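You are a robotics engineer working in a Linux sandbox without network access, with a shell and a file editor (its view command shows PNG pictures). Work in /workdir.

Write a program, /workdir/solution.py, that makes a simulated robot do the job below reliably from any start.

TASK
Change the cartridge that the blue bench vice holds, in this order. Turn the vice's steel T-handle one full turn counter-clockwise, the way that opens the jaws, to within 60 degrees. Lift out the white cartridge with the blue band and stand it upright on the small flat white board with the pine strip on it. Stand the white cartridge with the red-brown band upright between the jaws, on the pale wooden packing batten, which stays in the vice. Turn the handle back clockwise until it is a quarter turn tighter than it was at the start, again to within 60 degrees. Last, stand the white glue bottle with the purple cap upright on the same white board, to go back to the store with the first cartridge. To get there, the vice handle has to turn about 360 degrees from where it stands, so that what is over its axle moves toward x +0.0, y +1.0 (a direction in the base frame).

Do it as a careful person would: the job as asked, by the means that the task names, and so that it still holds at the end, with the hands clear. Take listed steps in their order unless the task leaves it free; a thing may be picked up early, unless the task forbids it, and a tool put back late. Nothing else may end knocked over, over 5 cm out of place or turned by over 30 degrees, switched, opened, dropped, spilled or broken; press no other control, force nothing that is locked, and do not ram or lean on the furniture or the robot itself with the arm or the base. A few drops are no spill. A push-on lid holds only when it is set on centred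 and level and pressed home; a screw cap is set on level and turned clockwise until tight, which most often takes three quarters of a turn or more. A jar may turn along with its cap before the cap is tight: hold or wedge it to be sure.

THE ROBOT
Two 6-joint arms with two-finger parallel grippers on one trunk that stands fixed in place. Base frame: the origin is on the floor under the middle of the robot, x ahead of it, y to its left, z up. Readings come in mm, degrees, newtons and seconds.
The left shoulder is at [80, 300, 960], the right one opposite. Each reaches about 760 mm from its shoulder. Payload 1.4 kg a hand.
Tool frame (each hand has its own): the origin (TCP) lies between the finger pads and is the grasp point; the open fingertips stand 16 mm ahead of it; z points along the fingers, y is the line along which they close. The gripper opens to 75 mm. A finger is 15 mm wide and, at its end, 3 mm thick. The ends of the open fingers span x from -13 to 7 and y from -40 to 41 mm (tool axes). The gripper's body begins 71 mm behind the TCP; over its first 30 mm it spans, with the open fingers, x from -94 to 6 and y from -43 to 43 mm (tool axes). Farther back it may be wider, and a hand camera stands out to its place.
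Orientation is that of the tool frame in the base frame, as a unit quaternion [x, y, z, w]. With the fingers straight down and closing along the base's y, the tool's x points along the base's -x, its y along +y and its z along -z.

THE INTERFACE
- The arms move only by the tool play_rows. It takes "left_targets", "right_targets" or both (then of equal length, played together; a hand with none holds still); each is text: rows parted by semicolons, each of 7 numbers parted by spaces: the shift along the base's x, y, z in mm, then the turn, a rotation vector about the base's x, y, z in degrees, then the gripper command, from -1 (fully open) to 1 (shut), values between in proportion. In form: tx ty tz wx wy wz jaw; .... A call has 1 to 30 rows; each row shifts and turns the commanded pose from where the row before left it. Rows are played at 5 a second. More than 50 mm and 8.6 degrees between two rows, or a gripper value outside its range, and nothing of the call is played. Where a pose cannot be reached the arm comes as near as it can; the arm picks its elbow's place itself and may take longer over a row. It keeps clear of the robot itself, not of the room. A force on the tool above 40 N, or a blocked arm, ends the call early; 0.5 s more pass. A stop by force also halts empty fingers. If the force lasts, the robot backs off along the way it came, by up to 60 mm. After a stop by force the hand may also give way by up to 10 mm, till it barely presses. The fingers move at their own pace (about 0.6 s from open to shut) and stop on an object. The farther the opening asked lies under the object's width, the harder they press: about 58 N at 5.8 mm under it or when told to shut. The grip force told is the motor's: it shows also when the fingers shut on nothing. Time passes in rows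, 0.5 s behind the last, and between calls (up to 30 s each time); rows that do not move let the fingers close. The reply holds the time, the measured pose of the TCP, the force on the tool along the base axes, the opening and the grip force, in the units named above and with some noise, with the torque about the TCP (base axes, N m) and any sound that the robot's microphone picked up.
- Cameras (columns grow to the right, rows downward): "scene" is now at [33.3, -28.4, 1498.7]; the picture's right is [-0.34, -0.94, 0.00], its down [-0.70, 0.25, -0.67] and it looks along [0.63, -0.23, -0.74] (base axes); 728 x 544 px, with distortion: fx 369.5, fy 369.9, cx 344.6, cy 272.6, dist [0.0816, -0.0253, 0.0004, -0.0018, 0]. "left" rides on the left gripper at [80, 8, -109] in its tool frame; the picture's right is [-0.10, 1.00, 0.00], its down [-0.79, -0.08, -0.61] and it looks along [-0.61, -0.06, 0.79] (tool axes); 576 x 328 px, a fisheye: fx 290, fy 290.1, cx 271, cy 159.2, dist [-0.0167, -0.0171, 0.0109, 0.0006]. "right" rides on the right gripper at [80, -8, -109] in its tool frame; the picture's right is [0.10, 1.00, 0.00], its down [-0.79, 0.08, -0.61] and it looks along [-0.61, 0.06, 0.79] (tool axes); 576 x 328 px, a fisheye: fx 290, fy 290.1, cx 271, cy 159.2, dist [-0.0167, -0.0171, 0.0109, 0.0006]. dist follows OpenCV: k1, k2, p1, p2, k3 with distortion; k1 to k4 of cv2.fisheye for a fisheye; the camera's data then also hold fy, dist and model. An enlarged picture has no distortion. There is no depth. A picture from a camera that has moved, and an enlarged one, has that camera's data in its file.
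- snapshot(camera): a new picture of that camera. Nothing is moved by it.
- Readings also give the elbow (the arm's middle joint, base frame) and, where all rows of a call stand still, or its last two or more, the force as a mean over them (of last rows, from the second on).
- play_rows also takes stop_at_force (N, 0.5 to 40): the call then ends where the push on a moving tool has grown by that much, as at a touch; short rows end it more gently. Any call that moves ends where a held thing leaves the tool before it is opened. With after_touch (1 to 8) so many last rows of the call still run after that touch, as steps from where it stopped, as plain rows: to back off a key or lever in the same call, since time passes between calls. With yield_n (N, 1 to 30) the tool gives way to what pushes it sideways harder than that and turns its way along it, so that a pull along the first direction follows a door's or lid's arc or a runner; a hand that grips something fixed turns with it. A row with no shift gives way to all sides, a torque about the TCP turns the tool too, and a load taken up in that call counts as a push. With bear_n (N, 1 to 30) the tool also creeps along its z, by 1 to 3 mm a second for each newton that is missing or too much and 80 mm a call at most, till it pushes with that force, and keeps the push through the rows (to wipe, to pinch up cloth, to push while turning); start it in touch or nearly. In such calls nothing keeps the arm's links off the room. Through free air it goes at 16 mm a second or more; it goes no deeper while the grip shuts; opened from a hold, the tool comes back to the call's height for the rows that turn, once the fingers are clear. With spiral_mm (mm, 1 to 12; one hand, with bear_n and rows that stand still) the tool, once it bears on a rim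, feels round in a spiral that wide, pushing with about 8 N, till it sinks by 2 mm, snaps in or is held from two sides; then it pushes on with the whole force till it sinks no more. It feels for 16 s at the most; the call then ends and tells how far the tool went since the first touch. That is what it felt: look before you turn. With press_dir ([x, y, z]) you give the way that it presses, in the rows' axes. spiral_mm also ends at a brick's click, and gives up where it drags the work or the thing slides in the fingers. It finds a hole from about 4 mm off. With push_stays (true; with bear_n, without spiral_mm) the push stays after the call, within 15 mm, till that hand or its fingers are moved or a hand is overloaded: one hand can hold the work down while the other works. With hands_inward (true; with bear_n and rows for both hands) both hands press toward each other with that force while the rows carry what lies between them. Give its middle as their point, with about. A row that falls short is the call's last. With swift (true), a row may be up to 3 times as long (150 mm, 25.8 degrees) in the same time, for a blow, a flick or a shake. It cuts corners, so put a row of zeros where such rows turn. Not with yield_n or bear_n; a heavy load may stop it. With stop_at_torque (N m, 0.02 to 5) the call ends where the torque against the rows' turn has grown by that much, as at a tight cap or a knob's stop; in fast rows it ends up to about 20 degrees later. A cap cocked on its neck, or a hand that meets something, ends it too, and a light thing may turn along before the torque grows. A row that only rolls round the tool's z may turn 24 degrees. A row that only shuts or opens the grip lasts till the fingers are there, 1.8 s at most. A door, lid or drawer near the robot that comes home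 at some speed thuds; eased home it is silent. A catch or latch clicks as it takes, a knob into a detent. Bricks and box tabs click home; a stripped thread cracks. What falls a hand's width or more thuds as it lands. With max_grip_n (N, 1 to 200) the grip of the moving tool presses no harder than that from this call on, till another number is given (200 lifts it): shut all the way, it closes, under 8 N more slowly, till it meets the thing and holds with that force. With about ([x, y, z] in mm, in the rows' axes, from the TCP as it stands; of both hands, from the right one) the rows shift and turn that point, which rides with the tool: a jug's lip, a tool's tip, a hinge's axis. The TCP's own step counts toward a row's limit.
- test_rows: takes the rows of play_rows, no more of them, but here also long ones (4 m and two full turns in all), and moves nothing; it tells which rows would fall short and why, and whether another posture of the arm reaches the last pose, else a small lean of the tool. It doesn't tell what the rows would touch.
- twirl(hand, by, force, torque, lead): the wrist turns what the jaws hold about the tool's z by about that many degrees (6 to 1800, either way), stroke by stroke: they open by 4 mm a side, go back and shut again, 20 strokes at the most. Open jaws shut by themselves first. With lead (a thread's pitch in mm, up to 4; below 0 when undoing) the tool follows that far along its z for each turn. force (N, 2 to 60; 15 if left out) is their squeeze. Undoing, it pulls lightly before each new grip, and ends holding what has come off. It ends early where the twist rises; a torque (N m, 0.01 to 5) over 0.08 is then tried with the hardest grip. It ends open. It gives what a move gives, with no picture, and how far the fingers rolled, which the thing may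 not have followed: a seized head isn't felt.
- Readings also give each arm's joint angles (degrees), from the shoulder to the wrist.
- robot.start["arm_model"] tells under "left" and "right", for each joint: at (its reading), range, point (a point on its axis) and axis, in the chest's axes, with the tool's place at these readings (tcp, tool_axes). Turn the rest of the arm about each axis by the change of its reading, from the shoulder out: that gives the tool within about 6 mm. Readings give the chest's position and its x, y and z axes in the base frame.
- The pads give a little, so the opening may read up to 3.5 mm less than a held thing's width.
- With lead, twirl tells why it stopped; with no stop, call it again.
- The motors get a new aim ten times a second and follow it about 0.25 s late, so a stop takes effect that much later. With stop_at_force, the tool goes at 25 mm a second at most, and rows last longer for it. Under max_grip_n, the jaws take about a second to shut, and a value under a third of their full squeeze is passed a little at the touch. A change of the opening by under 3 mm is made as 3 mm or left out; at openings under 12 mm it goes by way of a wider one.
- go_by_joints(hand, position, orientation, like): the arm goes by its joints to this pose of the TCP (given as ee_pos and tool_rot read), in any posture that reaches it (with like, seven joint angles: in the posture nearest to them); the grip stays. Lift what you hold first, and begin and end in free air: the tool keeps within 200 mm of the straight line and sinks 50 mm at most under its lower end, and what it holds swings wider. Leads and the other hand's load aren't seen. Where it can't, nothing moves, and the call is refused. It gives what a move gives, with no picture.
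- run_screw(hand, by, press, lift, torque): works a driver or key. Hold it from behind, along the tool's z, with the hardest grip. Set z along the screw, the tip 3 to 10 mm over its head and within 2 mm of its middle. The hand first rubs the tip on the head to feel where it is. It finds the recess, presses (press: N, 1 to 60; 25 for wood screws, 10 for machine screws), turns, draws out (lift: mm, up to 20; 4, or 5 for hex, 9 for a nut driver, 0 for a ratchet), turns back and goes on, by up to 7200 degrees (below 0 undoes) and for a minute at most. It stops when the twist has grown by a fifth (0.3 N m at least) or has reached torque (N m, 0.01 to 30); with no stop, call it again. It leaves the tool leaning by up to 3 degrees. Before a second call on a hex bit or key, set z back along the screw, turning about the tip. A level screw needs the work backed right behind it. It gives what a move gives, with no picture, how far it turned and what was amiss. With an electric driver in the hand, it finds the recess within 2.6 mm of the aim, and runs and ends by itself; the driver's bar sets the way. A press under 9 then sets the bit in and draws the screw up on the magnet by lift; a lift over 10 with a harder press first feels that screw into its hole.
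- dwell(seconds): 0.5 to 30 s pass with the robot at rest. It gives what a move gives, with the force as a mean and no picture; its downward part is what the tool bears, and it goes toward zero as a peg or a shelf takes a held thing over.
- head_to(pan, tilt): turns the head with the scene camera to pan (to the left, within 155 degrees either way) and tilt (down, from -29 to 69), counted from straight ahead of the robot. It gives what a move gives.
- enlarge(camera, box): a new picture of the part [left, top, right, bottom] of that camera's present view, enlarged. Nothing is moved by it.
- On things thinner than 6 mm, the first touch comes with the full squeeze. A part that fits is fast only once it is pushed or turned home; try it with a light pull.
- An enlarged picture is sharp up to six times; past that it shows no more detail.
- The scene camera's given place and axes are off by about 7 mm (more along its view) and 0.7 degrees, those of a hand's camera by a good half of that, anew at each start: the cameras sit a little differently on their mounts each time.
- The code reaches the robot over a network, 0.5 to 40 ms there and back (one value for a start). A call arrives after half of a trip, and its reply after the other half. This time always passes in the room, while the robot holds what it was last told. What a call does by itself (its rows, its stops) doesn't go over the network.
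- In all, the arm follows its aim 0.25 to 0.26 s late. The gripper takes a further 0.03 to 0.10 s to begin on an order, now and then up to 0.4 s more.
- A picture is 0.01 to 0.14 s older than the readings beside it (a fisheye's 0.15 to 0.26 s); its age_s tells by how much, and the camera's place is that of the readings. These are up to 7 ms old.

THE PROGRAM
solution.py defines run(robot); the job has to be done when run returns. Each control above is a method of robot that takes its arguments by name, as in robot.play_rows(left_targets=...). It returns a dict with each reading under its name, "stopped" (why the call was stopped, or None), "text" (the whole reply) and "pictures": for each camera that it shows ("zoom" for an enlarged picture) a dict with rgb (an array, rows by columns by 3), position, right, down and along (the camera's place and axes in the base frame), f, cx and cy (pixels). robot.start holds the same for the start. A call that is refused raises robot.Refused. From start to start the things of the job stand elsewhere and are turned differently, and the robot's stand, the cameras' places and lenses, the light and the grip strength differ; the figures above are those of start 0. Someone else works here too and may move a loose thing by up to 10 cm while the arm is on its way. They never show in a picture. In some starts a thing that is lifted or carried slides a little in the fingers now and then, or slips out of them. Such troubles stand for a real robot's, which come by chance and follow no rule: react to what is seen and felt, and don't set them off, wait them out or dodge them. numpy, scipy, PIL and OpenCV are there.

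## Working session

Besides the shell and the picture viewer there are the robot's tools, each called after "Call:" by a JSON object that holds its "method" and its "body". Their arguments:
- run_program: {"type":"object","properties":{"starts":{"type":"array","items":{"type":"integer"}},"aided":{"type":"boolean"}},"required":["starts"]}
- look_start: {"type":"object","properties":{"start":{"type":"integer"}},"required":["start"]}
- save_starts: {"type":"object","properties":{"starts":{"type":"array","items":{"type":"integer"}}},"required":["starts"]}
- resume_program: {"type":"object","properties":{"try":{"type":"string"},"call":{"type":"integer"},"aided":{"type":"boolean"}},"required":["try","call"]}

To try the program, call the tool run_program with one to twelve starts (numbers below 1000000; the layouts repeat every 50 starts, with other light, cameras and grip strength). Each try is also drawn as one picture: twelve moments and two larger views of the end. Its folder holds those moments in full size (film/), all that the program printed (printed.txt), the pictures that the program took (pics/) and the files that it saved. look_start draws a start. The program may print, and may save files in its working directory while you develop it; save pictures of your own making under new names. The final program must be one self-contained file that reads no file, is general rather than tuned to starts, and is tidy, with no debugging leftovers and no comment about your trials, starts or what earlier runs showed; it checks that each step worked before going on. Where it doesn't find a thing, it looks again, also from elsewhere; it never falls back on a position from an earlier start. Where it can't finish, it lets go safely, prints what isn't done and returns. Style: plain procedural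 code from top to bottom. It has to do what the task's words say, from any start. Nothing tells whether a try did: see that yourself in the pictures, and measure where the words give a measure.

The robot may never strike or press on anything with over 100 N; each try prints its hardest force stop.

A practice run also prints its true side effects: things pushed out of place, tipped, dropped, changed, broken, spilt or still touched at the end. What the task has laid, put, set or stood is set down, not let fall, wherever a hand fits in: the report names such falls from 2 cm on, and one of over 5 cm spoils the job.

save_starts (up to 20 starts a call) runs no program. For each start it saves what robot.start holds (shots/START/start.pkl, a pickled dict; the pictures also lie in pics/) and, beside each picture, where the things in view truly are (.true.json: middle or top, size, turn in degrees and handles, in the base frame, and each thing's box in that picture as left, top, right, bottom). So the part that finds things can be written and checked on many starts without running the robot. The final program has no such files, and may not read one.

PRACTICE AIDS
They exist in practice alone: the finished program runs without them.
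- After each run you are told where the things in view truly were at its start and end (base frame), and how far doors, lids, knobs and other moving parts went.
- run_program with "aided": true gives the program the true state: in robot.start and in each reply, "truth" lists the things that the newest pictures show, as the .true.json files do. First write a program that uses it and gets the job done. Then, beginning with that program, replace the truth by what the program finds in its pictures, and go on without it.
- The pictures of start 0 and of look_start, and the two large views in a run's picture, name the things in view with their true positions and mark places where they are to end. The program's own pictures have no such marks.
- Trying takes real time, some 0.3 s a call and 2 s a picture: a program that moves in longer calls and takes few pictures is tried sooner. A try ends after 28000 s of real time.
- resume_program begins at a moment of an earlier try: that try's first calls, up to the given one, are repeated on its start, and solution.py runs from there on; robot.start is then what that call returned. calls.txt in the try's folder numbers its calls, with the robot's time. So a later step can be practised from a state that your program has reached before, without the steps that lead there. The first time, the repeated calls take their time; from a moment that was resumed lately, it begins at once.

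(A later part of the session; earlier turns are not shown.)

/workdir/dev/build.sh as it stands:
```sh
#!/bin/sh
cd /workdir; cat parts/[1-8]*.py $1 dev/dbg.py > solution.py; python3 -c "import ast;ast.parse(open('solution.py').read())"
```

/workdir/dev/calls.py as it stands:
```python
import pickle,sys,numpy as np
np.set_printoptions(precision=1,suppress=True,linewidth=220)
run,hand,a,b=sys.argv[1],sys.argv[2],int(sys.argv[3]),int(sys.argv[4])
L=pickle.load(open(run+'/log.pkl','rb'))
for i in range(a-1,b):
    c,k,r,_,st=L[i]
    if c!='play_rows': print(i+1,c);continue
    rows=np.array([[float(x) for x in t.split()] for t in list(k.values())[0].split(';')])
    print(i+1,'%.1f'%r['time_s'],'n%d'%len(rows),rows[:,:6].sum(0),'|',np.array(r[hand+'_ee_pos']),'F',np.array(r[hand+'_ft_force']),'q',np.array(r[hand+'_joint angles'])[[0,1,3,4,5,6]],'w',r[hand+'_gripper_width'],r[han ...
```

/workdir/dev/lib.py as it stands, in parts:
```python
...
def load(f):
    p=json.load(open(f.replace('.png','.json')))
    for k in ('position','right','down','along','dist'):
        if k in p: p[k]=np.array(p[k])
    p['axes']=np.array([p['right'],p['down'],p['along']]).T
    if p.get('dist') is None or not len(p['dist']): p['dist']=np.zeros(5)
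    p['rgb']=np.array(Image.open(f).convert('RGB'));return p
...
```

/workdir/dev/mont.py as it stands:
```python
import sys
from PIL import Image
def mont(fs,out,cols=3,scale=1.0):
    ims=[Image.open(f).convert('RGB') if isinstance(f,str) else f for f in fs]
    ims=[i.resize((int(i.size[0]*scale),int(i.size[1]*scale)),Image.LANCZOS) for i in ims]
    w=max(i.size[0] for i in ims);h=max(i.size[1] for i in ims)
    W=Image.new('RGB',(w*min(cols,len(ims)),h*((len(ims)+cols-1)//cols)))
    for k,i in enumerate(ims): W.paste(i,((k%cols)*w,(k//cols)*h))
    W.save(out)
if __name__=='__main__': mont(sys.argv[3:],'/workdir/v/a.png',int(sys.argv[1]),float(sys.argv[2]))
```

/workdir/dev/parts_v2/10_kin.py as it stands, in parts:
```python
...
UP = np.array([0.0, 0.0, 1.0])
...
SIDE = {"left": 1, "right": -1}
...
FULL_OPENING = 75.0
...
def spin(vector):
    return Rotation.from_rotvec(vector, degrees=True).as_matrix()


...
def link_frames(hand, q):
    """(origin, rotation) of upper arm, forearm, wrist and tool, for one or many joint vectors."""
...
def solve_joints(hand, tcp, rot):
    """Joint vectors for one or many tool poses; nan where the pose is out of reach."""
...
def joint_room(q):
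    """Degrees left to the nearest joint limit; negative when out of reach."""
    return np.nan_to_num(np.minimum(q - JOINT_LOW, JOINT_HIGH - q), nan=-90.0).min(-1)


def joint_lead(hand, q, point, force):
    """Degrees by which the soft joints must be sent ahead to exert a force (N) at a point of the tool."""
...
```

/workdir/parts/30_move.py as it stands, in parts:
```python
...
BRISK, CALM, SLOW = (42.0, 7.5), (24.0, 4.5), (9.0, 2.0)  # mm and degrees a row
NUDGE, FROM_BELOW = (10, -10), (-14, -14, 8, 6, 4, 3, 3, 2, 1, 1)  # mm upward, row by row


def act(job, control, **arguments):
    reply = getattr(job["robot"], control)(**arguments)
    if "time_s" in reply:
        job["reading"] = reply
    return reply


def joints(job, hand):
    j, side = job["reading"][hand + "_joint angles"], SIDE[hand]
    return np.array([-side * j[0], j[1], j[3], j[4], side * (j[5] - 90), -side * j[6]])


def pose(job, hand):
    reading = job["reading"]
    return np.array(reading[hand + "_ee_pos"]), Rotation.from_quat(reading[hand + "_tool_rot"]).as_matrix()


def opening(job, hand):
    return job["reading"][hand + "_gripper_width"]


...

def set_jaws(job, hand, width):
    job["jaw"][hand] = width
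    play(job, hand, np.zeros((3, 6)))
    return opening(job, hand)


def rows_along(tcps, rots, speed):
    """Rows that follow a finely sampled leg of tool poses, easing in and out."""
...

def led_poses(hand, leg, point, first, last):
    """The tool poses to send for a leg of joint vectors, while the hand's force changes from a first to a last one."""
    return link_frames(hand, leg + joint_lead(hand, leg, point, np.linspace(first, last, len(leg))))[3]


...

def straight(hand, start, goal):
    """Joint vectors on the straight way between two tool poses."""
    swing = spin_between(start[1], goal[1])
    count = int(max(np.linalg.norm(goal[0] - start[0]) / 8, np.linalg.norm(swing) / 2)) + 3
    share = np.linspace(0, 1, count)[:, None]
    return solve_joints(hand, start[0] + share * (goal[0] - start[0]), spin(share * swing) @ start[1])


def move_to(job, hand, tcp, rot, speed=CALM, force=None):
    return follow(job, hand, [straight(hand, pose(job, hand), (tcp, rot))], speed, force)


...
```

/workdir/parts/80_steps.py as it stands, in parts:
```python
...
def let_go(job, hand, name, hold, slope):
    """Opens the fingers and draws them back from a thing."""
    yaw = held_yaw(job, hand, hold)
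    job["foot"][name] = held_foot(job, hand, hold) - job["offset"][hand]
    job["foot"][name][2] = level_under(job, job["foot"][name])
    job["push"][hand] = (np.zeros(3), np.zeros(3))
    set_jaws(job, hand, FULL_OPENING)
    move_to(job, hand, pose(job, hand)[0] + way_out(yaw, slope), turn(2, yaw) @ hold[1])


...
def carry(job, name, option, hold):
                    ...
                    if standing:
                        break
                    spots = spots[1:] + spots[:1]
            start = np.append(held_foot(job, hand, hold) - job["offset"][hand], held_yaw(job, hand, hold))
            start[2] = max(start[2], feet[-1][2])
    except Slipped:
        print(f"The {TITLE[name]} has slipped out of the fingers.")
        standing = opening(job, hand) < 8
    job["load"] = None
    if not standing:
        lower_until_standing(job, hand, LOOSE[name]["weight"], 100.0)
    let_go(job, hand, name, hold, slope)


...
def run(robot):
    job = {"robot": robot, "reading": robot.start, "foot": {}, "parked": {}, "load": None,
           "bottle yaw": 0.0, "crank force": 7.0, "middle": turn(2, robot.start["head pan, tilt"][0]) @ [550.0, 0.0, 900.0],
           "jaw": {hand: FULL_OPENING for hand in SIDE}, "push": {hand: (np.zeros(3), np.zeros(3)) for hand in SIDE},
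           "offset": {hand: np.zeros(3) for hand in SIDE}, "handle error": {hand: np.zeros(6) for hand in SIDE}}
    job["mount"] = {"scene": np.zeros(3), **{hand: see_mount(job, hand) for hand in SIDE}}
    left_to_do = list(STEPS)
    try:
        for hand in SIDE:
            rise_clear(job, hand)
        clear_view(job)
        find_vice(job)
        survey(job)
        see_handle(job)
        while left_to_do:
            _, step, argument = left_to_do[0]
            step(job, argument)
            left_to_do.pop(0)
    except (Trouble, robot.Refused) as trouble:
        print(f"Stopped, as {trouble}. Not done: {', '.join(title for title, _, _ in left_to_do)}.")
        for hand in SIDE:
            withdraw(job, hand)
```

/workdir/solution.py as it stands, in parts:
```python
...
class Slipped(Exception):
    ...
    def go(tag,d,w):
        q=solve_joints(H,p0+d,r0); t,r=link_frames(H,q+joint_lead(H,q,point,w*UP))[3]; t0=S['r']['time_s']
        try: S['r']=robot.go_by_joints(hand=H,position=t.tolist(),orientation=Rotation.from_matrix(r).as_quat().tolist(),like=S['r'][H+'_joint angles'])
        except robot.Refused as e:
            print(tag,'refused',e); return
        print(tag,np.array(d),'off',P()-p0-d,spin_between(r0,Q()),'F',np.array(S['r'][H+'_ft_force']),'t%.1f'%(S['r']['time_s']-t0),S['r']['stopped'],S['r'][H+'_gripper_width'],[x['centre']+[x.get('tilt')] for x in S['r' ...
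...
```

```bash
cd /workdir && python3 - <<'E'
def sub(f,a,b):
    s=open(f).read(); assert s.count(a)==1,(f,a,s.count(a)); open(f,'w').write(s.replace(a,b))
f='parts/30_move.py'
sub(f,'''NUDGE, FROM_BELOW = (10, -10), (-14, -14, 8, 6, 4, 3, 3, 2, 1, 1)  # mm upward, row by row
''','')
sub(f,'''def set_jaws(job''','''def play_by_joints(job, hand, rows):
    """Plays rows from the pose last sent, as short moves by the joints; tells why it was stopped, or None."""
    tcp, rot = job["sent"]
    for number, row in enumerate(rows):
        tcp, rot = tcp + row[:3], spin(row[3:]) @ rot
        if (len(rows) - number) % 2 == 0:
            continue
        if joint_room(solve_joints(hand, tcp, rot)) < 1:
            return "out of reach"
        try:
            stopped = act(job, "go_by_joints", hand=hand, position=tcp.tolist(), like=job["reading"][hand + "_joint angles"],
                          orientation=Rotation.from_matrix(rot).as_quat().tolist())["stopped"]
        except job["robot"].Refused:
            return "refused"
        job["sent"] = tcp, rot
        if stopped:
            return stopped
    return None


def set_jaws(job''')
s=open(f).read()
a=s.index('def led_poses(');b=s.index('def straight(')
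s=s[:a]+'''def led_pose(hand, q, point, force):
    return link_frames(hand, q + joint_lead(hand, q, point, force))[3]


def follow(job, hand, legs, speed, force=None):
    """Plays legs of joint vectors, leading the joints by what the hand's force bends them.

    A new force takes over from the old one along the first leg. A carrying move ends with a nudge up and back,
    which takes up the joints' friction. Rows count an arm as blocked that merely sags far under a load, and take
    its lead away; such an arm goes on by its joints till it lets go. Tells why the move was stopped, or None."""
    if np.isnan(np.vstack(legs)).any():
        return "out of reach"
    point, old = job["push"][hand]
    new = old if force is None else force
    job["push"][hand] = (point, new)
    rows = []
    for leg in legs:
        rows.append(rows_along(*led_pose(hand, leg, point, np.linspace(old, new, len(leg))), speed))
        old = new
    if job["load"] and force is None:
        rows.append(np.outer([10.0, -10.0], np.append(UP, np.zeros(3))))
    stopped = (play_by_joints if job["sent"] else play)(job, hand, np.vstack(rows + [np.zeros((1, 6))]))
    if job["load"] and opening(job, hand) < LOOSE[job["load"]]["least"]:
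        raise Slipped
    if job["load"] and stopped and (job["sent"] or "blocked" in stopped):
        job["sent"] = led_pose(hand, joints(job, hand), point, new)
    return stopped


'''+s[b:]
open(f,'w').write(s)
f='parts/80_steps.py'
sub(f,'''    job["push"][hand] = (np.zeros(3), np.zeros(3))
    set_jaws(job, hand, FULL_OPENING)
    move_to(job, hand, pose(job, hand)[0] + way_out''','''    job["push"][hand], job["sent"] = (np.zeros(3), np.zeros(3)), None
    set_jaws(job, hand, FULL_OPENING)
    move_to(job, hand, pose(job, hand)[0] + way_out''')
sub(f,'''    job["load"] = None
    try:''','''    job["load"] = job["sent"] = None
    try:''')
sub(f,'"load": None,\n','"load": None, "sent": None,\n')
E
sed -i 's/if c!=.play_rows.: print(i+1,c);continue/if c=="go_by_joints": print(i+1,"%.1f"%r["time_s"],"J",np.array(k["position"]),"|",np.array(r[hand+"_ee_pos"]),"F",np.array(r[hand+"_ft_force"]),r[hand+"_gripper_width"],r["stopped"]);continue\n    if c!="play_rows": print(i+1,c);continue/' dev/calls.py; sh dev/build.sh
```

```text
(no output)
```

Call:
{"method": "run_program", "body": {"starts": [40,41]}}

```text
start 40: the program ran to its end; ended at 509 s after 335 calls; force stops 0; side effects: none; picture: runs/051_start40/film.png
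truly, at the start (base frame, mm): vice handle middle [538.0, -183.0, 777.0], turned to 720.0 degrees (shut 0.0, open 4900.0); silicone cartridge middle [637.0, -55.0, 940.0], turned 45.0 degrees; cleated board middle [725.0, 151.0, 868.0], turned 135.0 degrees; adhesive cartridge middle [440.0, 259.0, 977.0], turned 42.0 degrees; pale batten middle [652.0, -70.0, 808.0], turned 45.0 degrees; glue bottle middle [575.0, 293.0, 947.0], turned 30.0 degrees; vice jaw middle [623.0, -98.0, 813.0], slid to 6.0 (shut -2.0, open 55.0); pine cleat middle [725.0, 151.0, 886.0], turned 135.0 degrees
truly, at the end (base frame, mm): vice handle middle [539.0, -182.0, 777.0], turned to 802.0 degrees (shut 0.0, open 4900.0); silicone cartridge middle [681.0, 107.0, 994.0], turned 81.0 degrees; cleated board middle [725.0, 151.0, 868.0], turned 135.0 degrees; adhesive cartridge middle [644.0, -61.0, 940.0], turned 15.0 degrees; pale batten middle [652.0, -70.0, 808.0], turned 45.0 degrees; glue bottle middle [601.0, 180.0, 964.0], turned -34.0 degrees
truly, parts that move: vice handle turns from 0 (shut) to 4900 (open) degrees: 720 at the start, 362 to 802 on the way, 802 at the end; vice jaw slides from -2 (shut) to 55 (open) mm: 6 at the start, 2 to 6.9 on the way, 6.9 at the end; left cleat screw slides from -1 (shut) to 27 (open) mm: 26 at the start, 26 to 26 on the way, 26 at the end; right cleat screw slides from -1 (shut) to 27 (open) mm: 26 at the start, 26 to 26 on the way, 26 at the end; front right carcass screw slides from -1 (shut) to 23 (open) mm: 0 at the start, 0 to 0 on the way, 0 at the end; back right carcass screw slides from -1 (shut) to 23 (open) mm: 0 at the start, 0 to 0 on the way, 0 at the end

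start 41: the program ran to its end; ended at 593 s after 429 calls; force stops 0; side effects: adhesive tipped; adhesive on the floor; wall batten on the floor; wall batten was pushed out of place; picture: runs/051_start41/film.png
truly, at the start (base frame, mm): vice handle middle [574.0, -148.0, 777.0], turned to 720.0 degrees (shut 0.0, open 4900.0); silicone cartridge middle [672.0, -20.0, 940.0], turned 45.0 degrees; cleated board middle [737.0, 211.0, 868.0], turned 135.0 degrees; adhesive cartridge middle [493.0, 278.0, 977.0], turned -11.0 degrees; pale batten middle [687.0, -35.0, 808.0], turned 45.0 degrees; glue bottle middle [578.0, 337.0, 947.0], turned 50.0 degrees; vice jaw middle [659.0, -62.0, 813.0], slid to 6.0 (shut -2.0, open 55.0); pine cleat middle [737.0, 211.0, 886.0], turned 135.0 degrees
truly, at the end (base frame, mm): vice handle middle [571.0, -150.0, 777.0], turned to 367.6 degrees (shut 0.0, open 4900.0); silicone cartridge middle [687.0, 167.0, 995.0], turned 89.0 degrees; cleated board middle [737.0, 211.0, 868.0], turned 135.0 degrees; adhesive cartridge middle [316.0, -15.0, 24.0], turned 35.0 degrees; glue bottle middle [578.0, 337.0, 947.0], turned 50.0 degrees
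truly, parts that move: vice handle turns from 0 (shut) to 4900 (open) degrees: 720 at the start, 367.6 to 720 on the way, 367.6 at the end; vice jaw slides from -2 (shut) to 55 (open) mm: 6 at the start, 2.1 to 6 on the way, 2.1 at the end; left cleat screw slides from -1 (shut) to 27 (open) mm: 26 at the start, 26 to 26 on the way, 26 at the end; back right carcass screw slides from -1 (shut) to 23 (open) mm: 0 at the start, 0 to 0 on the way, 0 at the end; right cleat screw slides from -1 (shut) to 27 (open) mm: 26 at the start, 26 to 26 on the way, 26 at the end; front right carcass screw slides from -1 (shut) to 23 (open) mm: 0 at the start, 0 to 0 on the way, 0 at the end
Stopped, as the red-band cartridge isn't seen standing anywhere. Not done: standing the red-band cartridge between the jaws, closing the vice a quarter turn tighter than it was, standing the glue bottle on the board, making sure that all still stands in its place.
```

```bash
cd /workdir && awk '$1>=100' runs/051_start41/notes.txt | cut -c1-150 | grep -v "^ " | sed 's/stopped in//; s/; the comm.*//' | grep -v "stands bottle" | head -90
```

```text
100 jaw 357.20 380.36 0.59
100 handle 357.20 [  0.9   0.7   2.4 350.5] 0.65
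102 board [724.5 221.3  44.6] [724.5 221.2  44.6] 0.69
104 stands blue [668.6  -7.1 823. ] [-0.1 -0.1 -3.4] 0.55 True
106 stands red [485.4 283.7 860. ] [  0.5   0.1 -10.8] 0.53 True
127 hand left board [25.3  4.5  6.8 -1.4 -4.  -2.7  0.1] 0.45 False
130 blue {'merit': np.float64(44.58110477606726), 'hand': 'left', 'pitch': 8.0, 'yaw': np.float64(-26.790725545129128), 'slope': 8, 'spot': (-1, 0)}
134 hand left blue [  0.8 -16.5  23.6  -2.1  -3.9  -3.7  -4. ] 0.56 True
136 hand left blue [ -0.7 -17.9  26.5  -2.4  -3.9  -4.1  -3.3] 0.55 True
139   gripped 44.60 [-28.7  49.4  68.1 -24.5   2.   -0.6] -26.79 48.34
140 STOP  row 14 (left hand): the arm was blocked
146    lifted [1.2 0.3 0.6]
146  carry blue [680.3 177.6 877. ] 17.25 3 1
157    off [ 0.8 -0.9  1.7]
158 slide blue [-5.7  0.4 -1.2  0.2 -0.2] 0.50
158 hover blue left (array([167.2,   1.7,  -8.5]), array([[-0.1, -0. ,  1. ],
160 held left blue [ -0.7 -17.9  26.5] [ -0.7 -17.9  26.5   0.    0. ] 0.00
162 board [724.5 221.2  44.6] [724.  221.3  44.5] 0.69
174    off [-0.6  0.5 -0.5]
179    off [ 1.4 -0.6  1.3]
184    lower 26.23 9.20 1.60
189    lower 27.00 1.50 -0.80
189    stands off [-2.7  0.5 -5. ]
195 board [724.5 221.2  44.6] [724.5 221.5  44.5] 0.66
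197 stands blue [677.6 178.1 877. ] [ 1.7 -1.4 -6.3] 0.51 True
199 stands red [485.9 283.8 860. ] [ -0.4  -0.2 -11.7] 0.53 True
220 hand left board [17.4 -2.4 -1.5 -0.  -5.5 -2.8  1.3] 0.35 False
225 board [724.5 221.5  44.5] [724.3 221.4  44.6] 0.66
227 stands blue [679.3 176.7 877. ] [ 0.3  0.1 -9. ] 0.50 True
229 stands red [485.5 283.6 860. ] [  0.1   0.2 -13.3] 0.52 True
250 hand left board [19.1 -3.7  5.6  0.1 -4.8 -2.5 -0.9] 0.35 False
253 red {'merit': np.float64(44.95835941161866), 'hand': 'left', 'pitch': 8.0, 'yaw': np.float64(35.3217956856596), 'slope': 8, 'spot': (0, 12)}
255 hand left red [ 2.  -4.9 13.6 -2.1 -3.9 -1.9 -3.2] 0.44 True
257 hand left red [ 1.5 -2.4 15.7 -2.1 -3.7 -1.8 -0.3] 0.46 True
260   gripped 45.00 [-18.6   0.  129.4 -29.4  52.9 -11.8] 35.32 42.46
262    lifted [ 2.1 -0.4  4.9]
262  carry red [671.4 -13.8 823. ] -34.78 6 1
264    off [-1.1  0.1 -2.5]
265 slide red [-0.8  1.2  0.8  0.1  0.8] 0.48
265 hover red left (array([164. ,  11.4,   4.9]), array([[-0.1,  0. ,  1. ],
267 held left red [ 1.5 -2.4 15.7] [18.4 -9.4 20.9 -0.7 -0.8] 0.57
270    off [ 0.7 -0.3  0.2]
271    off [ 0.9 -0.3  0.8]
272    off [-1.   1.4 -1.1]
273 STOP  row 8 (left hand): the arm was blocked
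285    off [-2.6 -2.1 -4.2]
300    off [-0.8 -0.6 -1.2]
315    off [ 1.3 -4.3  3.7]
321    lower 33.48 1.20 1.60
327    lower 33.75 2.50 -0.80
327    stands off [ 1.2 -6.   4.1]
342    lifted [-2.   1.8 -2.9]
351    off [ 0.1 -2.3  1.7]
357    lower 32.86 2.80 1.60
363    lower 33.80 1.80 -0.80
363    stands off [-0.7 -3.2  1.2]
366 SOUND ['heard: thud, thud, thud']
369 board [724.3 221.4  44.6] [724.4 221.3  44.8] 0.64
371 stands blue [679.6 176.9 877. ] [-0.1  0.3 -8.6] 0.51 True
373 stands red [670.7 -16.9 823. ] [25.6 -3.6 -2.3] -0.05 False
379 stands red [519.3 -55.3 860. ] [ 30.8 -17.4 -15.3] 0.05 False
381 stands red [316.8  -2.4 860. ] [-21.9 -28.5  37.1] -0.00 False
389 stands red [327.6  -4.4 860. ] [  7.3 -35.3 -25.5] 0.07 True
394 hand left board [ 36.7 -10.6   0.2  -1.2  -4.1  -1.9   1.8] 0.49 False
398 hand right board [26.1 22.8 20.3  1.   1.3 -1.3  0.4] 0.53 False
401 stands red [ 397.  -225.6  860. ] [-8.4 -0.7  0.8] -0.02 False
401 stands red [ 397.  -225.6  860. ] [-12.   -5.    3.3] 0.13 True
404 hand left board [ 24.8 -16.3  11.7   2.4  -3.1  -0.1   1.1] 0.55 False
407 stands red [128.7 687.9 860. ] [0. 0. 0.] 0.00 False
407 stands red [128.7 687.9 860. ] [-9.9 30.1 45.9] 0.23 True
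410 hand right board [21.2  2.  -0.3  1.8  2.   0.2  2.3] 0.48 False
414 hand left board [ 34.2 -10.6  -2.5  -4.   -3.   -2.6  -2.2] 0.35 False
417 stands red [ 210.1 -967.8  860. ] [-5.4 -8.6 15. ] 0.14 True
417 stands red [ 210.1 -967.8  860. ] [-18.7  -0.6   1.1] -0.12 True
419 stands red [ 301.6 -402.7  860. ] [-18.9   9.1  -4.4] -0.02 False
419 stands red [ 301.6 -402.7  860. ] [ 1.7 18.7 15.7] 0.05 True
421 stands red [ -96. -769.  860.] [ 25.2  14.6 -13.9] -0.04 True
421 stands red [ -96. -769.  860.] [49.1  1.5 -7.2] 0.03 False
424 hand right board [17.2 17.2 21.7 -0.1 -1.2 -1.6 -0.3] 0.44 False
429 cpu 95.70
```

```bash
cd /workdir && python3 dev/calls.py runs/051_start41 left 262 368 | cut -c1-170 | sed 's/  */ /g'; ls runs/051_start41/film
```

```text
262 378.9 n5 [-2. 0.6 6.4 -0.2 -0.7 0. ] | [ 498.5 287.8 1081.2] F [ 2.9 -1.6 -3.4] q [ 18.4 -3.2 122.9 -20. 142.7 11.8] w 45.0 60.2 []
263 383.6 n21 [ 100.8 -231.6 24.1 7.7 -4.7 -70.1] | [ 598. 58.5 1096.3] F [ 0.9 -0.6 -1.7] q [ 19.7 20.2 94.3 -19.3 74.7 2.7] w 45.0 59.5 []
264 385.5 n7 [ 1.7 -1.6 -15.5 0.9 0.7 -0.4] | [ 598.9 56.8 1078.7] F [-0.1 -0.4 -2.4] q [ 19.8 21.4 95.3 -20. 74.6 2.1] w 45.0 60.0 []
265 snapshot
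266 head_to
267 enlarge
268 390.7 n7 [16.3 -6.5 7.9 -0.3 -0.5 -0. ] | [ 615.1 51.6 1090.5] F [-0.2 -0.8 -1.2] q [ 19.8 24.6 89. -18. 74.4 2.1] w 45.0 60.2 []
269 392.2 n5 [ 1. -1.4 -4.5 0.1 0.4 -0. ] | [ 616.7 50.8 1081.6] F [ 0.7 -0.1 -2.1] q [ 19.8 25.3 89.3 -18.4 74.4 2.1] w 45.0 60.1 []
270 393.7 n5 [-0.7 -0.6 2.7 -0.1 -0. -0. ] | [ 616.8 49.5 1085.1] F [ 2.3 -2.2 -2.4] q [ 19.9 25.3 88.6 -17.7 74.5 2.1] w 45.0 59.9 []
271 396.7 n12 [ 1.9 -0.5 -60.8 -0.1 0. 0.1] | [ 616.1 49.8 1025.8] F [ 0.6 0.5 -1.5] q [ 19.9 28.8 97.8 -30.7 74.7 2.1] w 45.0 60.1 []
272 398.6 n7 [ 15.1 -12.6 0.5 -0.1 0.2 -0.1] | [ 630.7 38.8 1023.8] F [-1.1 0.5 -3. ] q [ 20.5 32.6 92. -28.3 75. 2.3] w 45.0 60.0 []
273 401.3 n8 [ 19.9 -21.5 3.4 -0.2 -0.1 0.1] | [ 647.7 14.3 1015. ] F [-1. 1.2 -0.5] q [ 22.2 38.7 82. -22.3 75.8 2.8] w 45.1 60.0 stopped in row 8 (left 
274 402.0 J [ 653.6 12.8 1069.1] | [ 648.2 14.8 1017.2] F [-0.4 -0.4 -3.1] 45.0 None
275 402.8 J [ 654.6 14.1 1083.5] | [ 649.6 15.5 1021.5] F [-3.6 1.7 -7.9] 45.0 None
276 403.6 J [ 654.6 14.1 1073.5] | [ 649.8 14.7 1022.3] F [ 3.4 -1.3 -3.1] 45.0 None
277 404.3 J [ 654.9 15.3 1074.8] | [ 649.8 14.9 1021.8] F [ 3. -1.6 -2.6] 45.0 None
278 405.0 J [ 655.3 16.4 1086. ] | [ 649.8 15.2 1022.8] F [-0.6 0.3 -7.5] 45.0 None
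279 405.8 J [ 655.3 16.4 1076. ] | [ 650. 15.4 1021.3] F [-1.5 -0.2 -3.1] 45.0 None
280 406.5 J [ 655.6 17.2 1077.7] | [ 650.1 15.2 1022.1] F [ 4.4 -1.7 -3.6] 45.0 None
281 407.3 J [ 656. 18. 1089.3] | [ 650.1 15.3 1022.6] F [-2.1 0.9 -6.7] 45.0 None
282 408.0 J [ 656. 18. 1079.3] | [ 650.2 15. 1021.9] F [ 4.8 -3.1 -2.7] 45.0 None
283 408.8 J [ 656.2 18.9 1080.6] | [ 650.1 15.1 1022. ] F [ 3.2 -1.4 -3.1] 45.0 None
284 409.5 J [ 656.5 19.9 1091.9] | [ 649.9 15.6 1021. ] F [-2.4 1. -7.4] 45.0 None
285 410.3 J [ 656.5 19.9 1081.9] | [ 649.8 15. 1020.6] F [ 6.3 -3.1 -3.9] 45.0 None
286 411.1 J [ 665.4 11.4 1083.7] | [ 655.8 9.4 1028.5] F [-10.6 4.1 -4.3] 45.0 None
287 411.9 J [ 677.2 -0. 1086.1] | [ 667.5 -2.3 1030.6] F [-12. 3.8 -4.5] 45.0 None
288 412.7 J [ 689. -11.4 1088.5] | [ 679.8 -14.4 1032.8] F [-13.2 4.9 -6.3] 45.0 None
289 413.6 J [ 700.4 -22.5 1090.9] | [ 692.1 -25.9 1033.9] F [-14.8 6.5 -5.6] 45.0 None
290 414.4 J [ 703.7 -25.6 1101.5] | [ 696.7 -29.1 1043. ] F [-19.4 7. -7.5] 45.0 None
291 415.1 J [ 703.7 -25.6 1091.5] | [ 697.4 -30.9 1039.8] F [ 6.1 -3.2 -0.6] 45.0 None
292 415.9 J [ 704.6 -25.9 1085.5] | [ 697.2 -31.5 1037.7] F [10.3 -4.9 -0.1] 45.0 None
293 416.6 J [ 705.6 -26.2 1089.4] | [ 697.3 -31.5 1036.6] F [-18.5 8.1 -5.6] 45.0 None
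294 417.4 J [ 705.6 -26.2 1079.4] | [ 697.6 -32.3 1031.3] F [-7.7 3.6 -3. ] 45.0 None
295 418.1 J [ 706.3 -25.9 1076.8] | [ 697.8 -32.5 1029.8] F [-9.3 3.7 -3.4] 45.0 None
296 418.9 J [ 707. -25.6 1084.1] | [ 697.7 -32.5 1032.1] F [-13.5 4.5 -7.5] 45.0 None
297 419.6 J [ 707. -25.6 1074.1] | [ 698. -33.2 1028. ] F [ 2.5 -2.9 -1.4] 45.0 None
298 420.4 J [ 707.5 -24.8 1072.8] | [ 697.9 -33.2 1026.7] F [-2.7 -0.1 -2.2] 45.0 None
299 421.2 J [ 707.9 -24.1 1081.5] | [ 697.5 -31.5 1028.4] F [-11.5 3.4 -5.5] 45.0 None
300 421.9 J [ 707.9 -24.1 1071.5] | [ 698.4 -32.1 1023.7] F [-4.2 0.9 -1.8] 45.0 None
301 422.7 J [ 709.1 -23.1 1062.9] | [ 698.1 -32.9 1018.5] F [ 1.2 -2.8 -0.3] 45.0 None
302 423.4 J [ 709.6 -22.7 1069.8] | [ 697.6 -32.9 1019. ] F [-7.5 2. -4.9] 45.0 None
303 424.2 J [ 709.6 -22.7 1059.8] | [ 698.4 -34.3 1016.6] F [-1.8 -0.9 -0.2] 45.0 None
304 424.9 J [ 710.2 -21.3 1057.8] | [ 698.4 -34. 1016.4] F [-0.9 -1.4 -2.7] 45.0 None
305 425.7 J [ 710.9 -19.9 1065.8] | [ 698.2 -33.3 1016.8] F [-9.5 2.4 -4.9] 45.0 None
306 426.4 J [ 710.9 -19.9 1055.8] | [ 698.5 -33.9 1016.3] F [ 1.8 -3.6 -0.6] 45.0 None
307 427.2 J [ 711.4 -18.6 1054. ] | [ 698.5 -34.2 1016. ] F [-8.9 2.1 -3.7] 45.0 None
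308 427.9 J [ 712. -17.3 1062.2] | [ 698.1 -32.9 1016.5] F [-9.2 1.9 -4.5] 45.0 None
309 428.7 J [ 712. -17.3 1052.2] | [ 699. -33.1 1015.7] F [-0.5 -2.9 0.6] 45.0 None
310 429.4 J [ 712.4 -16.3 1050.6] | [ 699.3 -33.3 1016.5] F [ 5.6 -5. -0.8] 45.0 None
311 430.2 J [ 712.8 -15.4 1059. ] | [ 698.7 -32.9 1016.5] F [-9. 0.9 -5.2] 45.0 None
312 431.0 J [ 712.8 -15.4 1049. ] | [ 699.1 -33.1 1015.9] F [ 1.5 -3. 1.2] 45.0 None
313 431.7 J [ 713.1 -14.4 1047.3] | [ 699.2 -33.3 1016.1] F [ 2.9 -4.2 0. ] 45.0 None
314 432.5 J [ 713.4 -13.4 1055.6] | [ 698.6 -32.4 1015.9] F [-16.1 5.3 -3.5] 45.0 None
315 433.2 J [ 713.4 -13.4 1045.6] | [ 699.3 -33. 1015.8] F [ 3.3 -4.2 0.5] 45.0 None
316 433.9 J [ 713.4 -13.4 1043.5] | [ 699.5 -33.2 1016. ] F [ 9. -6.5 0.5] 45.0 None
317 434.7 J [ 713.4 -13.3 1036.2] | [ 699.3 -33.5 1015.3] F [-5.4 -0.3 -0.7] 45.0 None
318 435.4 J [ 713.2 -13.2 1028.6] | [ 699.4 -33.7 1015. ] F [ 0.9 -3.4 2.6] 45.0 None
319 436.2 J [ 713. -13.1 1021.1] | [ 699.1 -33.7 1014.6] F [-7.5 1.4 -0.9] 45.0 None
320 436.9 J [ 712.6 -12.9 1013.7] | [ 699.2 -33.5 1014.1] F [-8.5 0.4 -0.1] 45.0 None
321 437.6 J [ 712.5 -12.8 1011.6] | [ 699.3 -33.7 1014.6] F [ 4.1 -3.6 0.8] 45.0 None
322 438.4 J [ 712.4 -12.8 1009.6] | [ 699.3 -33.6 1014.2] F [ 0.7 -2.4 1.2] 45.0 None
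323 439.1 J [ 711.9 -12.5 1002.2] | [ 699.3 -33.8 1013.5] F [-11.5 3.9 -0.3] 45.0 None
324 439.9 J [711.3 -12.2 994.7] | [ 699.4 -34. 1013.1] F [-5.8 0.1 1.7] 45.0 None
325 440.6 J [710.7 -11.9 987.2] | [ 699.8 -34.2 1013.4] F [ 2.4 -3.8 2.6] 45.0 None
326 441.3 J [709.9 -11.5 979.9] | [ 699.8 -34.8 1012.6] F [-0.1 -2.8 4. ] 45.0 None
327 442.1 J [709.7 -11.4 977.9] | [ 699.9 -34.7 1012.1] F [-1.5 -1.7 4.9] 45.0 None
328 442.8 J [710.3 -11.7 984. ] | [ 699.7 -34.6 1012.6] F [-8.7 1.1 1.1] 45.0 None
329 443.6 J [ 712.3 -12.7 1005.9] | [ 699.8 -34.2 1014.1] F [ 2. -3.4 3.1] 45.0 None
330 444.3 J [ 713.4 -13.3 1028.5] | [ 700.1 -34. 1015.2] F [ 0.2 -2.6 0.7] 45.0 None
331 445.0 J [ 713.6 -13.5 1045.5] | [ 700. -33.8 1016.7] F [-0.7 -2.4 -1.7] 45.0 None
332 445.8 J [ 712.5 -10.8 1057.6] | [ 699.5 -33.4 1017.3] F [-1.6 -2.2 -6.1] 45.0 None
333 446.6 J [ 712. -9.8 1062.1] | [ 699. -32.8 1017.7] F [-1.4 -2. -6.7] 45.0 None
334 447.3 J [ 711.8 -9.1 1066.6] | [ 698.2 -30.9 1016.3] F [-10.1 1.5 -6. ] 45.0 None
335 448.1 J [ 711.5 -8.3 1081. ] | [ 696.6 -26.2 1018.6] F [-15.5 5.2 -7. ] 45.0 None
336 448.9 J [ 711.5 -8.3 1071. ] | [ 697. -26.6 1017.9] F [11.6 -6.9 -0.1] 45.0 None
337 449.6 J [ 711.7 -9.9 1076. ] | [ 696.6 -26.5 1018. ] F [ 8. -5.4 -0.3] 45.0 None
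338 450.4 J [ 711.9 -11.4 1091.1] | [ 697.3 -25.9 1023.7] F [-18.5 5.1 -6.8] 45.0 None
339 451.1 J [ 711.9 -11.4 1081.1] | [ 698.3 -27.4 1023.5] F [ 3.5 -4. -1.9] 45.0 None
340 451.9 J [ 711.8 -12.8 1083.6] | [ 698. -28.3 1022.6] F [ 3.4 -2.7 -1.1] 45.0 None
341 452.7 J [ 711.7 -14.1 1096.1] | [ 698.2 -27.8 1028.1] F [-11.8 3.4 -6.5] 45.0 None
342 453.4 J [ 711.7 -14.1 1086.1] | [ 698.7 -29.4 1026. ] F [10.3 -8. -1. ] 45.0 None
343 454.2 J [ 712.6 -15. 1079. ] | [ 698.9 -31.7 1021.4] F [ 4.6 -5. 0.3] 45.0 None
344 454.9 J [ 712.9 -15.4 1086.3] | [ 698.4 -31.4 1022.5] F [-9.6 2.6 -6.5] 45.0 None
345 455.7 J [ 712.9 -15.4 1076.3] | [ 699. -32.1 1021.1] F [ 3. -3.8 -1.5] 45.0 None
346 456.4 J [ 713.2 -14.8 1074.2] | [ 698.8 -32.4 1020.1] F [ 2.6 -3.9 -1.7] 45.0 None
347 457.2 J [ 713.6 -14.2 1082.2] | [ 698.5 -32.1 1020.6] F [-8.1 1.8 -5.7] 45.0 None
348 457.9 J [ 713.6 -14.2 1072.2] | [ 698.8 -32.7 1019.3] F [ 6.9 -5.9 -1.6] 45.0 None
349 458.7 J [ 714. -13.4 1070.7] | [ 698.9 -32.9 1018.4] F [ 1.2 -3.4 -2. ] 45.0 None
350 459.4 J [ 714.5 -12.6 1079.3] | [ 698.4 -32.2 1019.2] F [-19.6 6.2 -6.8] 45.0 None
351 460.2 J [ 714.5 -12.6 1069.3] | [ 698.7 -32.4 1017.8] F [ 2.8 -3.8 -1.8] 45.0 None
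352 460.9 J [ 714.5 -12.6 1067.2] | [ 698.7 -32.6 1016.7] F [ 3.9 -5. -0.9] 45.0 None
353 461.7 J [ 714.4 -12.5 1059.9] | [ 698.5 -32.7 1016.6] F [ 4.1 -4.4 -0.9] 45.0 None
354 462.4 J [ 714.3 -12.4 1052.3] | [ 698.6 -32.9 1015.9] F [-2.1 -2.3 -0.9] 45.0 None
355 463.1 J [ 714. -12.3 1044.8] | [ 698.5 -33. 1015.4] F [-1.3 -1.4 -0.3] 45.0 None
356 463.9 J [ 713.7 -12.1 1037.5] | [ 698.7 -33.1 1015.6] F [-1. -1.9 -2.1] 45.0 None
357 464.6 J [ 713.6 -12. 1035.4] | [ 698.6 -33. 1015. ] F [-1.5 -2.6 -0.3] 45.0 None
358 465.4 J [ 713.5 -12. 1033.3] | [ 698.7 -33.1 1015.1] F [ 2.5 -4.1 0.7] 45.0 None
359 466.1 J [ 712.9 -11.7 1026.1] | [ 698.5 -33.1 1014.5] F [-0.8 -2.3 0.4] 45.0 None
360 466.8 J [ 712.3 -11.4 1018.6] | [ 698.6 -33.1 1014.5] F [ 3.6 -4.8 2.1] 45.0 None
361 467.6 J [ 711.6 -11. 1011.2] | [ 698.2 -33. 1013.2] F [-14.2 3.6 -0.8] 45.0 None
362 468.3 J [ 710.8 -10.6 1003.9] | [ 698.2 -33.1 1012.9] F [-11.6 2.1 -0.1] 45.0 None
363 469.1 J [ 710.6 -10.5 1001.9] | [ 698.3 -33.2 1013.2] F [-1.1 -2.5 1.3] 45.0 None
364 470.4 n3 [0. 0. 0. 0. 0. 0.] | [ 706.8 -18.2 1013.1] F [-1.7 1. 1.4] q [ 24. 55.5 54.8 -14.5 80.4 0.8] w 75.0 0.0 []
365 472.1 n6 [-68.9 48.9 8.9 -1.5 1.3 -2.2] | [ 641.7 37.4 1000.3] F [ 5.6 -1.9 -0.6] q [ 20.8 36.3 88.8 -26.1 76.9 1. ] w 75.0 0.0 []
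366 485.5 n30 [-382.9 736.9 234.3 -21.1 3.7 97.7] | [ 261.6 780.6 1234.6] F [2.2 3.8 0.9] q [-69.2 12.6 62.9 28.9 84.1 1.1] w 75.0 0.0 ['heard: thud, thud
367 488.0 n10 [-335.1 -56.1 -5.2 -14.8 3.4 43.3] | [ -74.7 721.4 1238.7] F [ 0.8 1. -1.3] q [-108.1 11.1 49. 58.8 89. 0. ] w 75.0 0.0 []
368 head_to
00_0s.png
01_31s.png
02_80s.png
03_132s.png
04_178s.png
05_263s.png
06_321s.png
07_338s.png
08_388s.png
09_485s.png
10_504s.png
11_593s.png
```

```bash
cd /workdir && cat > dev/t27.py <<'E'
import sys;sys.path.insert(0,'dev')
from lib import *
out=[];free=[]
for d in sorted(glob.glob('runs/0[2-5][0-9]_start*')):
    if not os.path.exists(d+'/log.pkl') or int(d[5:8])<24: continue
    L=pickle.load(open(d+'/log.pkl','rb'));cmd={};prev=None;grip={}
    for i,e in enumerate(L):
        c,k,r=e[:3]
        if c not in('play_rows','go_by_joints') or len(e)<5: continue
        st=e[4]
        if c=='go_by_joints': h=k['hand'];cmd[h]=np.array(k['position'])
        else:
            h=list(k)[0].split('_')[0]
            rows=np.array([[float(x) for x in t.split()] for t in list(k.values())[0].split(';')])
            if h not in cmd: cmd[h]=np.array([400.,300*SIDE[h],890])
            cmd[h]=cmd[h]+rows[:,:3].sum(0)
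        m=np.array(r[h+'_ee_pos'])
        if r.get('stopped'): cmd[h]=m.copy()
        q=joints({'reading':r},h);p,f=st['push'][h]
        lag=cmd[h]-link_frames(h,q+joint_lead(h,q,p,f))[3][0]+link_frames(h,q)[3][0]-m
        if prev and prev[0]==h and prev[2]>30 and prev[5]>20 and r[h+'_gripper_width']>70 and c=='play_rows' and not rows[:,:6].any():
            name=prev[4]
            out.append((d[5:],i+1,h,name,m-prev[1],prev[3]))
        if st.get('load') and f[2]>3 and not r.get('stopped'): free.append(np.r_[lag,m[2]])
        prev=(h,m,r[h+'_gripper_width'],lag,st.get('load'),r[h+'_grasp_force'])
free=np.array(free);print(len(free),'loaded lag xy pct',np.percentile(np.hypot(*free[:,:2].T),[50,75,90,95,99]),'z',np.percentile(free[:,2],[1,10,50,90,99]))
print(len(out),'spring pct',np.percentile([np.hypot(*o[4][:2]) for o in out],[50,75,90,95,99]))
for o in sorted(out,key=lambda o:-np.hypot(*o[4][:2]))[:25]: print(*o)
E
python3 dev/t27.py
```

```text
1958 loaded lag xy pct [  5.3  92.8 112.5 388.7 495.8] z [-46.3 -25.9  -6.4  11.4 179.3]
149 spring pct [0.8 1.3 2.1 3.2 9.7]
051_start41 364 left red [ 8.5 15.  -0.1] [13.5 22.1 -0.2]
034_start46 170 left red [  7.3   7.  -13.1] [11.7  8.5 -8.8]
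024_start27 253 left bottle [ -8.4   3.7 -24. ] [ -4.7   3.4 -24.3]
032_start127 280 left bottle [ -7.4   2.9 -22.8] [ -2.5  10.8 -24. ]
027_start117 273 left bottle [ -4.5   3.1 -13.6] [  4.    2.9 -17.5]
049_start40 278 right None [4.5 3.  7.4] [38.9 23.9 70. ]
049_start41 357 left None [ 4.8 -2.1  7.8] [ 45.4 -20.7  74.5]
024_start27 155 left red [ -1.8   2.7 -16.3] [  4.8   3.1 -14.7]
024_start69 277 left bottle [-3.2  0.2 -2.9] [88.9 -2.6  1.8]
024_start73 303 left bottle [-2.7  1.6 -6.5] [-96.5   0.4 -19.9]
024_start65 315 left bottle [-2.5  1.1 -3.8] [-10.3   4.1 -47.7]
027_start118 246 right bottle [-2.5 -0.6 -4.6] [ 1.6 -2.4  1.2]
027_start67 273 left bottle [-2.   1.2 -7.8] [  4.4   3.3 -13.3]
049_start18 280 right bottle [-2.3 -0.3 -7.6] [ 1.5 -3.1 -7. ]
027_start117 179 left red [-1.7  1.3 -8.7] [  4.9  -0.9 -21.7]
024_start24 285 right bottle [-2.1  0.  -3. ] [223.5 377.8  79.5]
032_start127 106 right blue [ -1.9  -0.6 -14.9] [ 3.  -1.6 -5.9]
027_start106 149 left red [ -1.2   1.5 -17.4] [  6.3   0.4 -14.5]
032_start89 298 left bottle [-1.8  0.5 -5.2] [ 95.2   1.2 -12.6]
032_start188 113 left blue [-1.2 -1.4 -7.6] [ 0.5  0.4 -3.5]
027_start116 113 left blue [-0.3 -1.8  1.3] [95.1  3.7 -6.6]
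024_start14 176 right red [-1.1  1.4 -2.6] [212.2 298.5  27.1]
024_start13 162 left red [-0.9 -1.5  1.2] [94.1 -1.1 -3.8]
051_start41 190 left blue [-0.4 -1.6  0.9] [ 1.4  2.1 -6.8]
049_start41 165 left blue [-0.3  1.6 -3.1] [ -0.9   2.9 -27.6]
```

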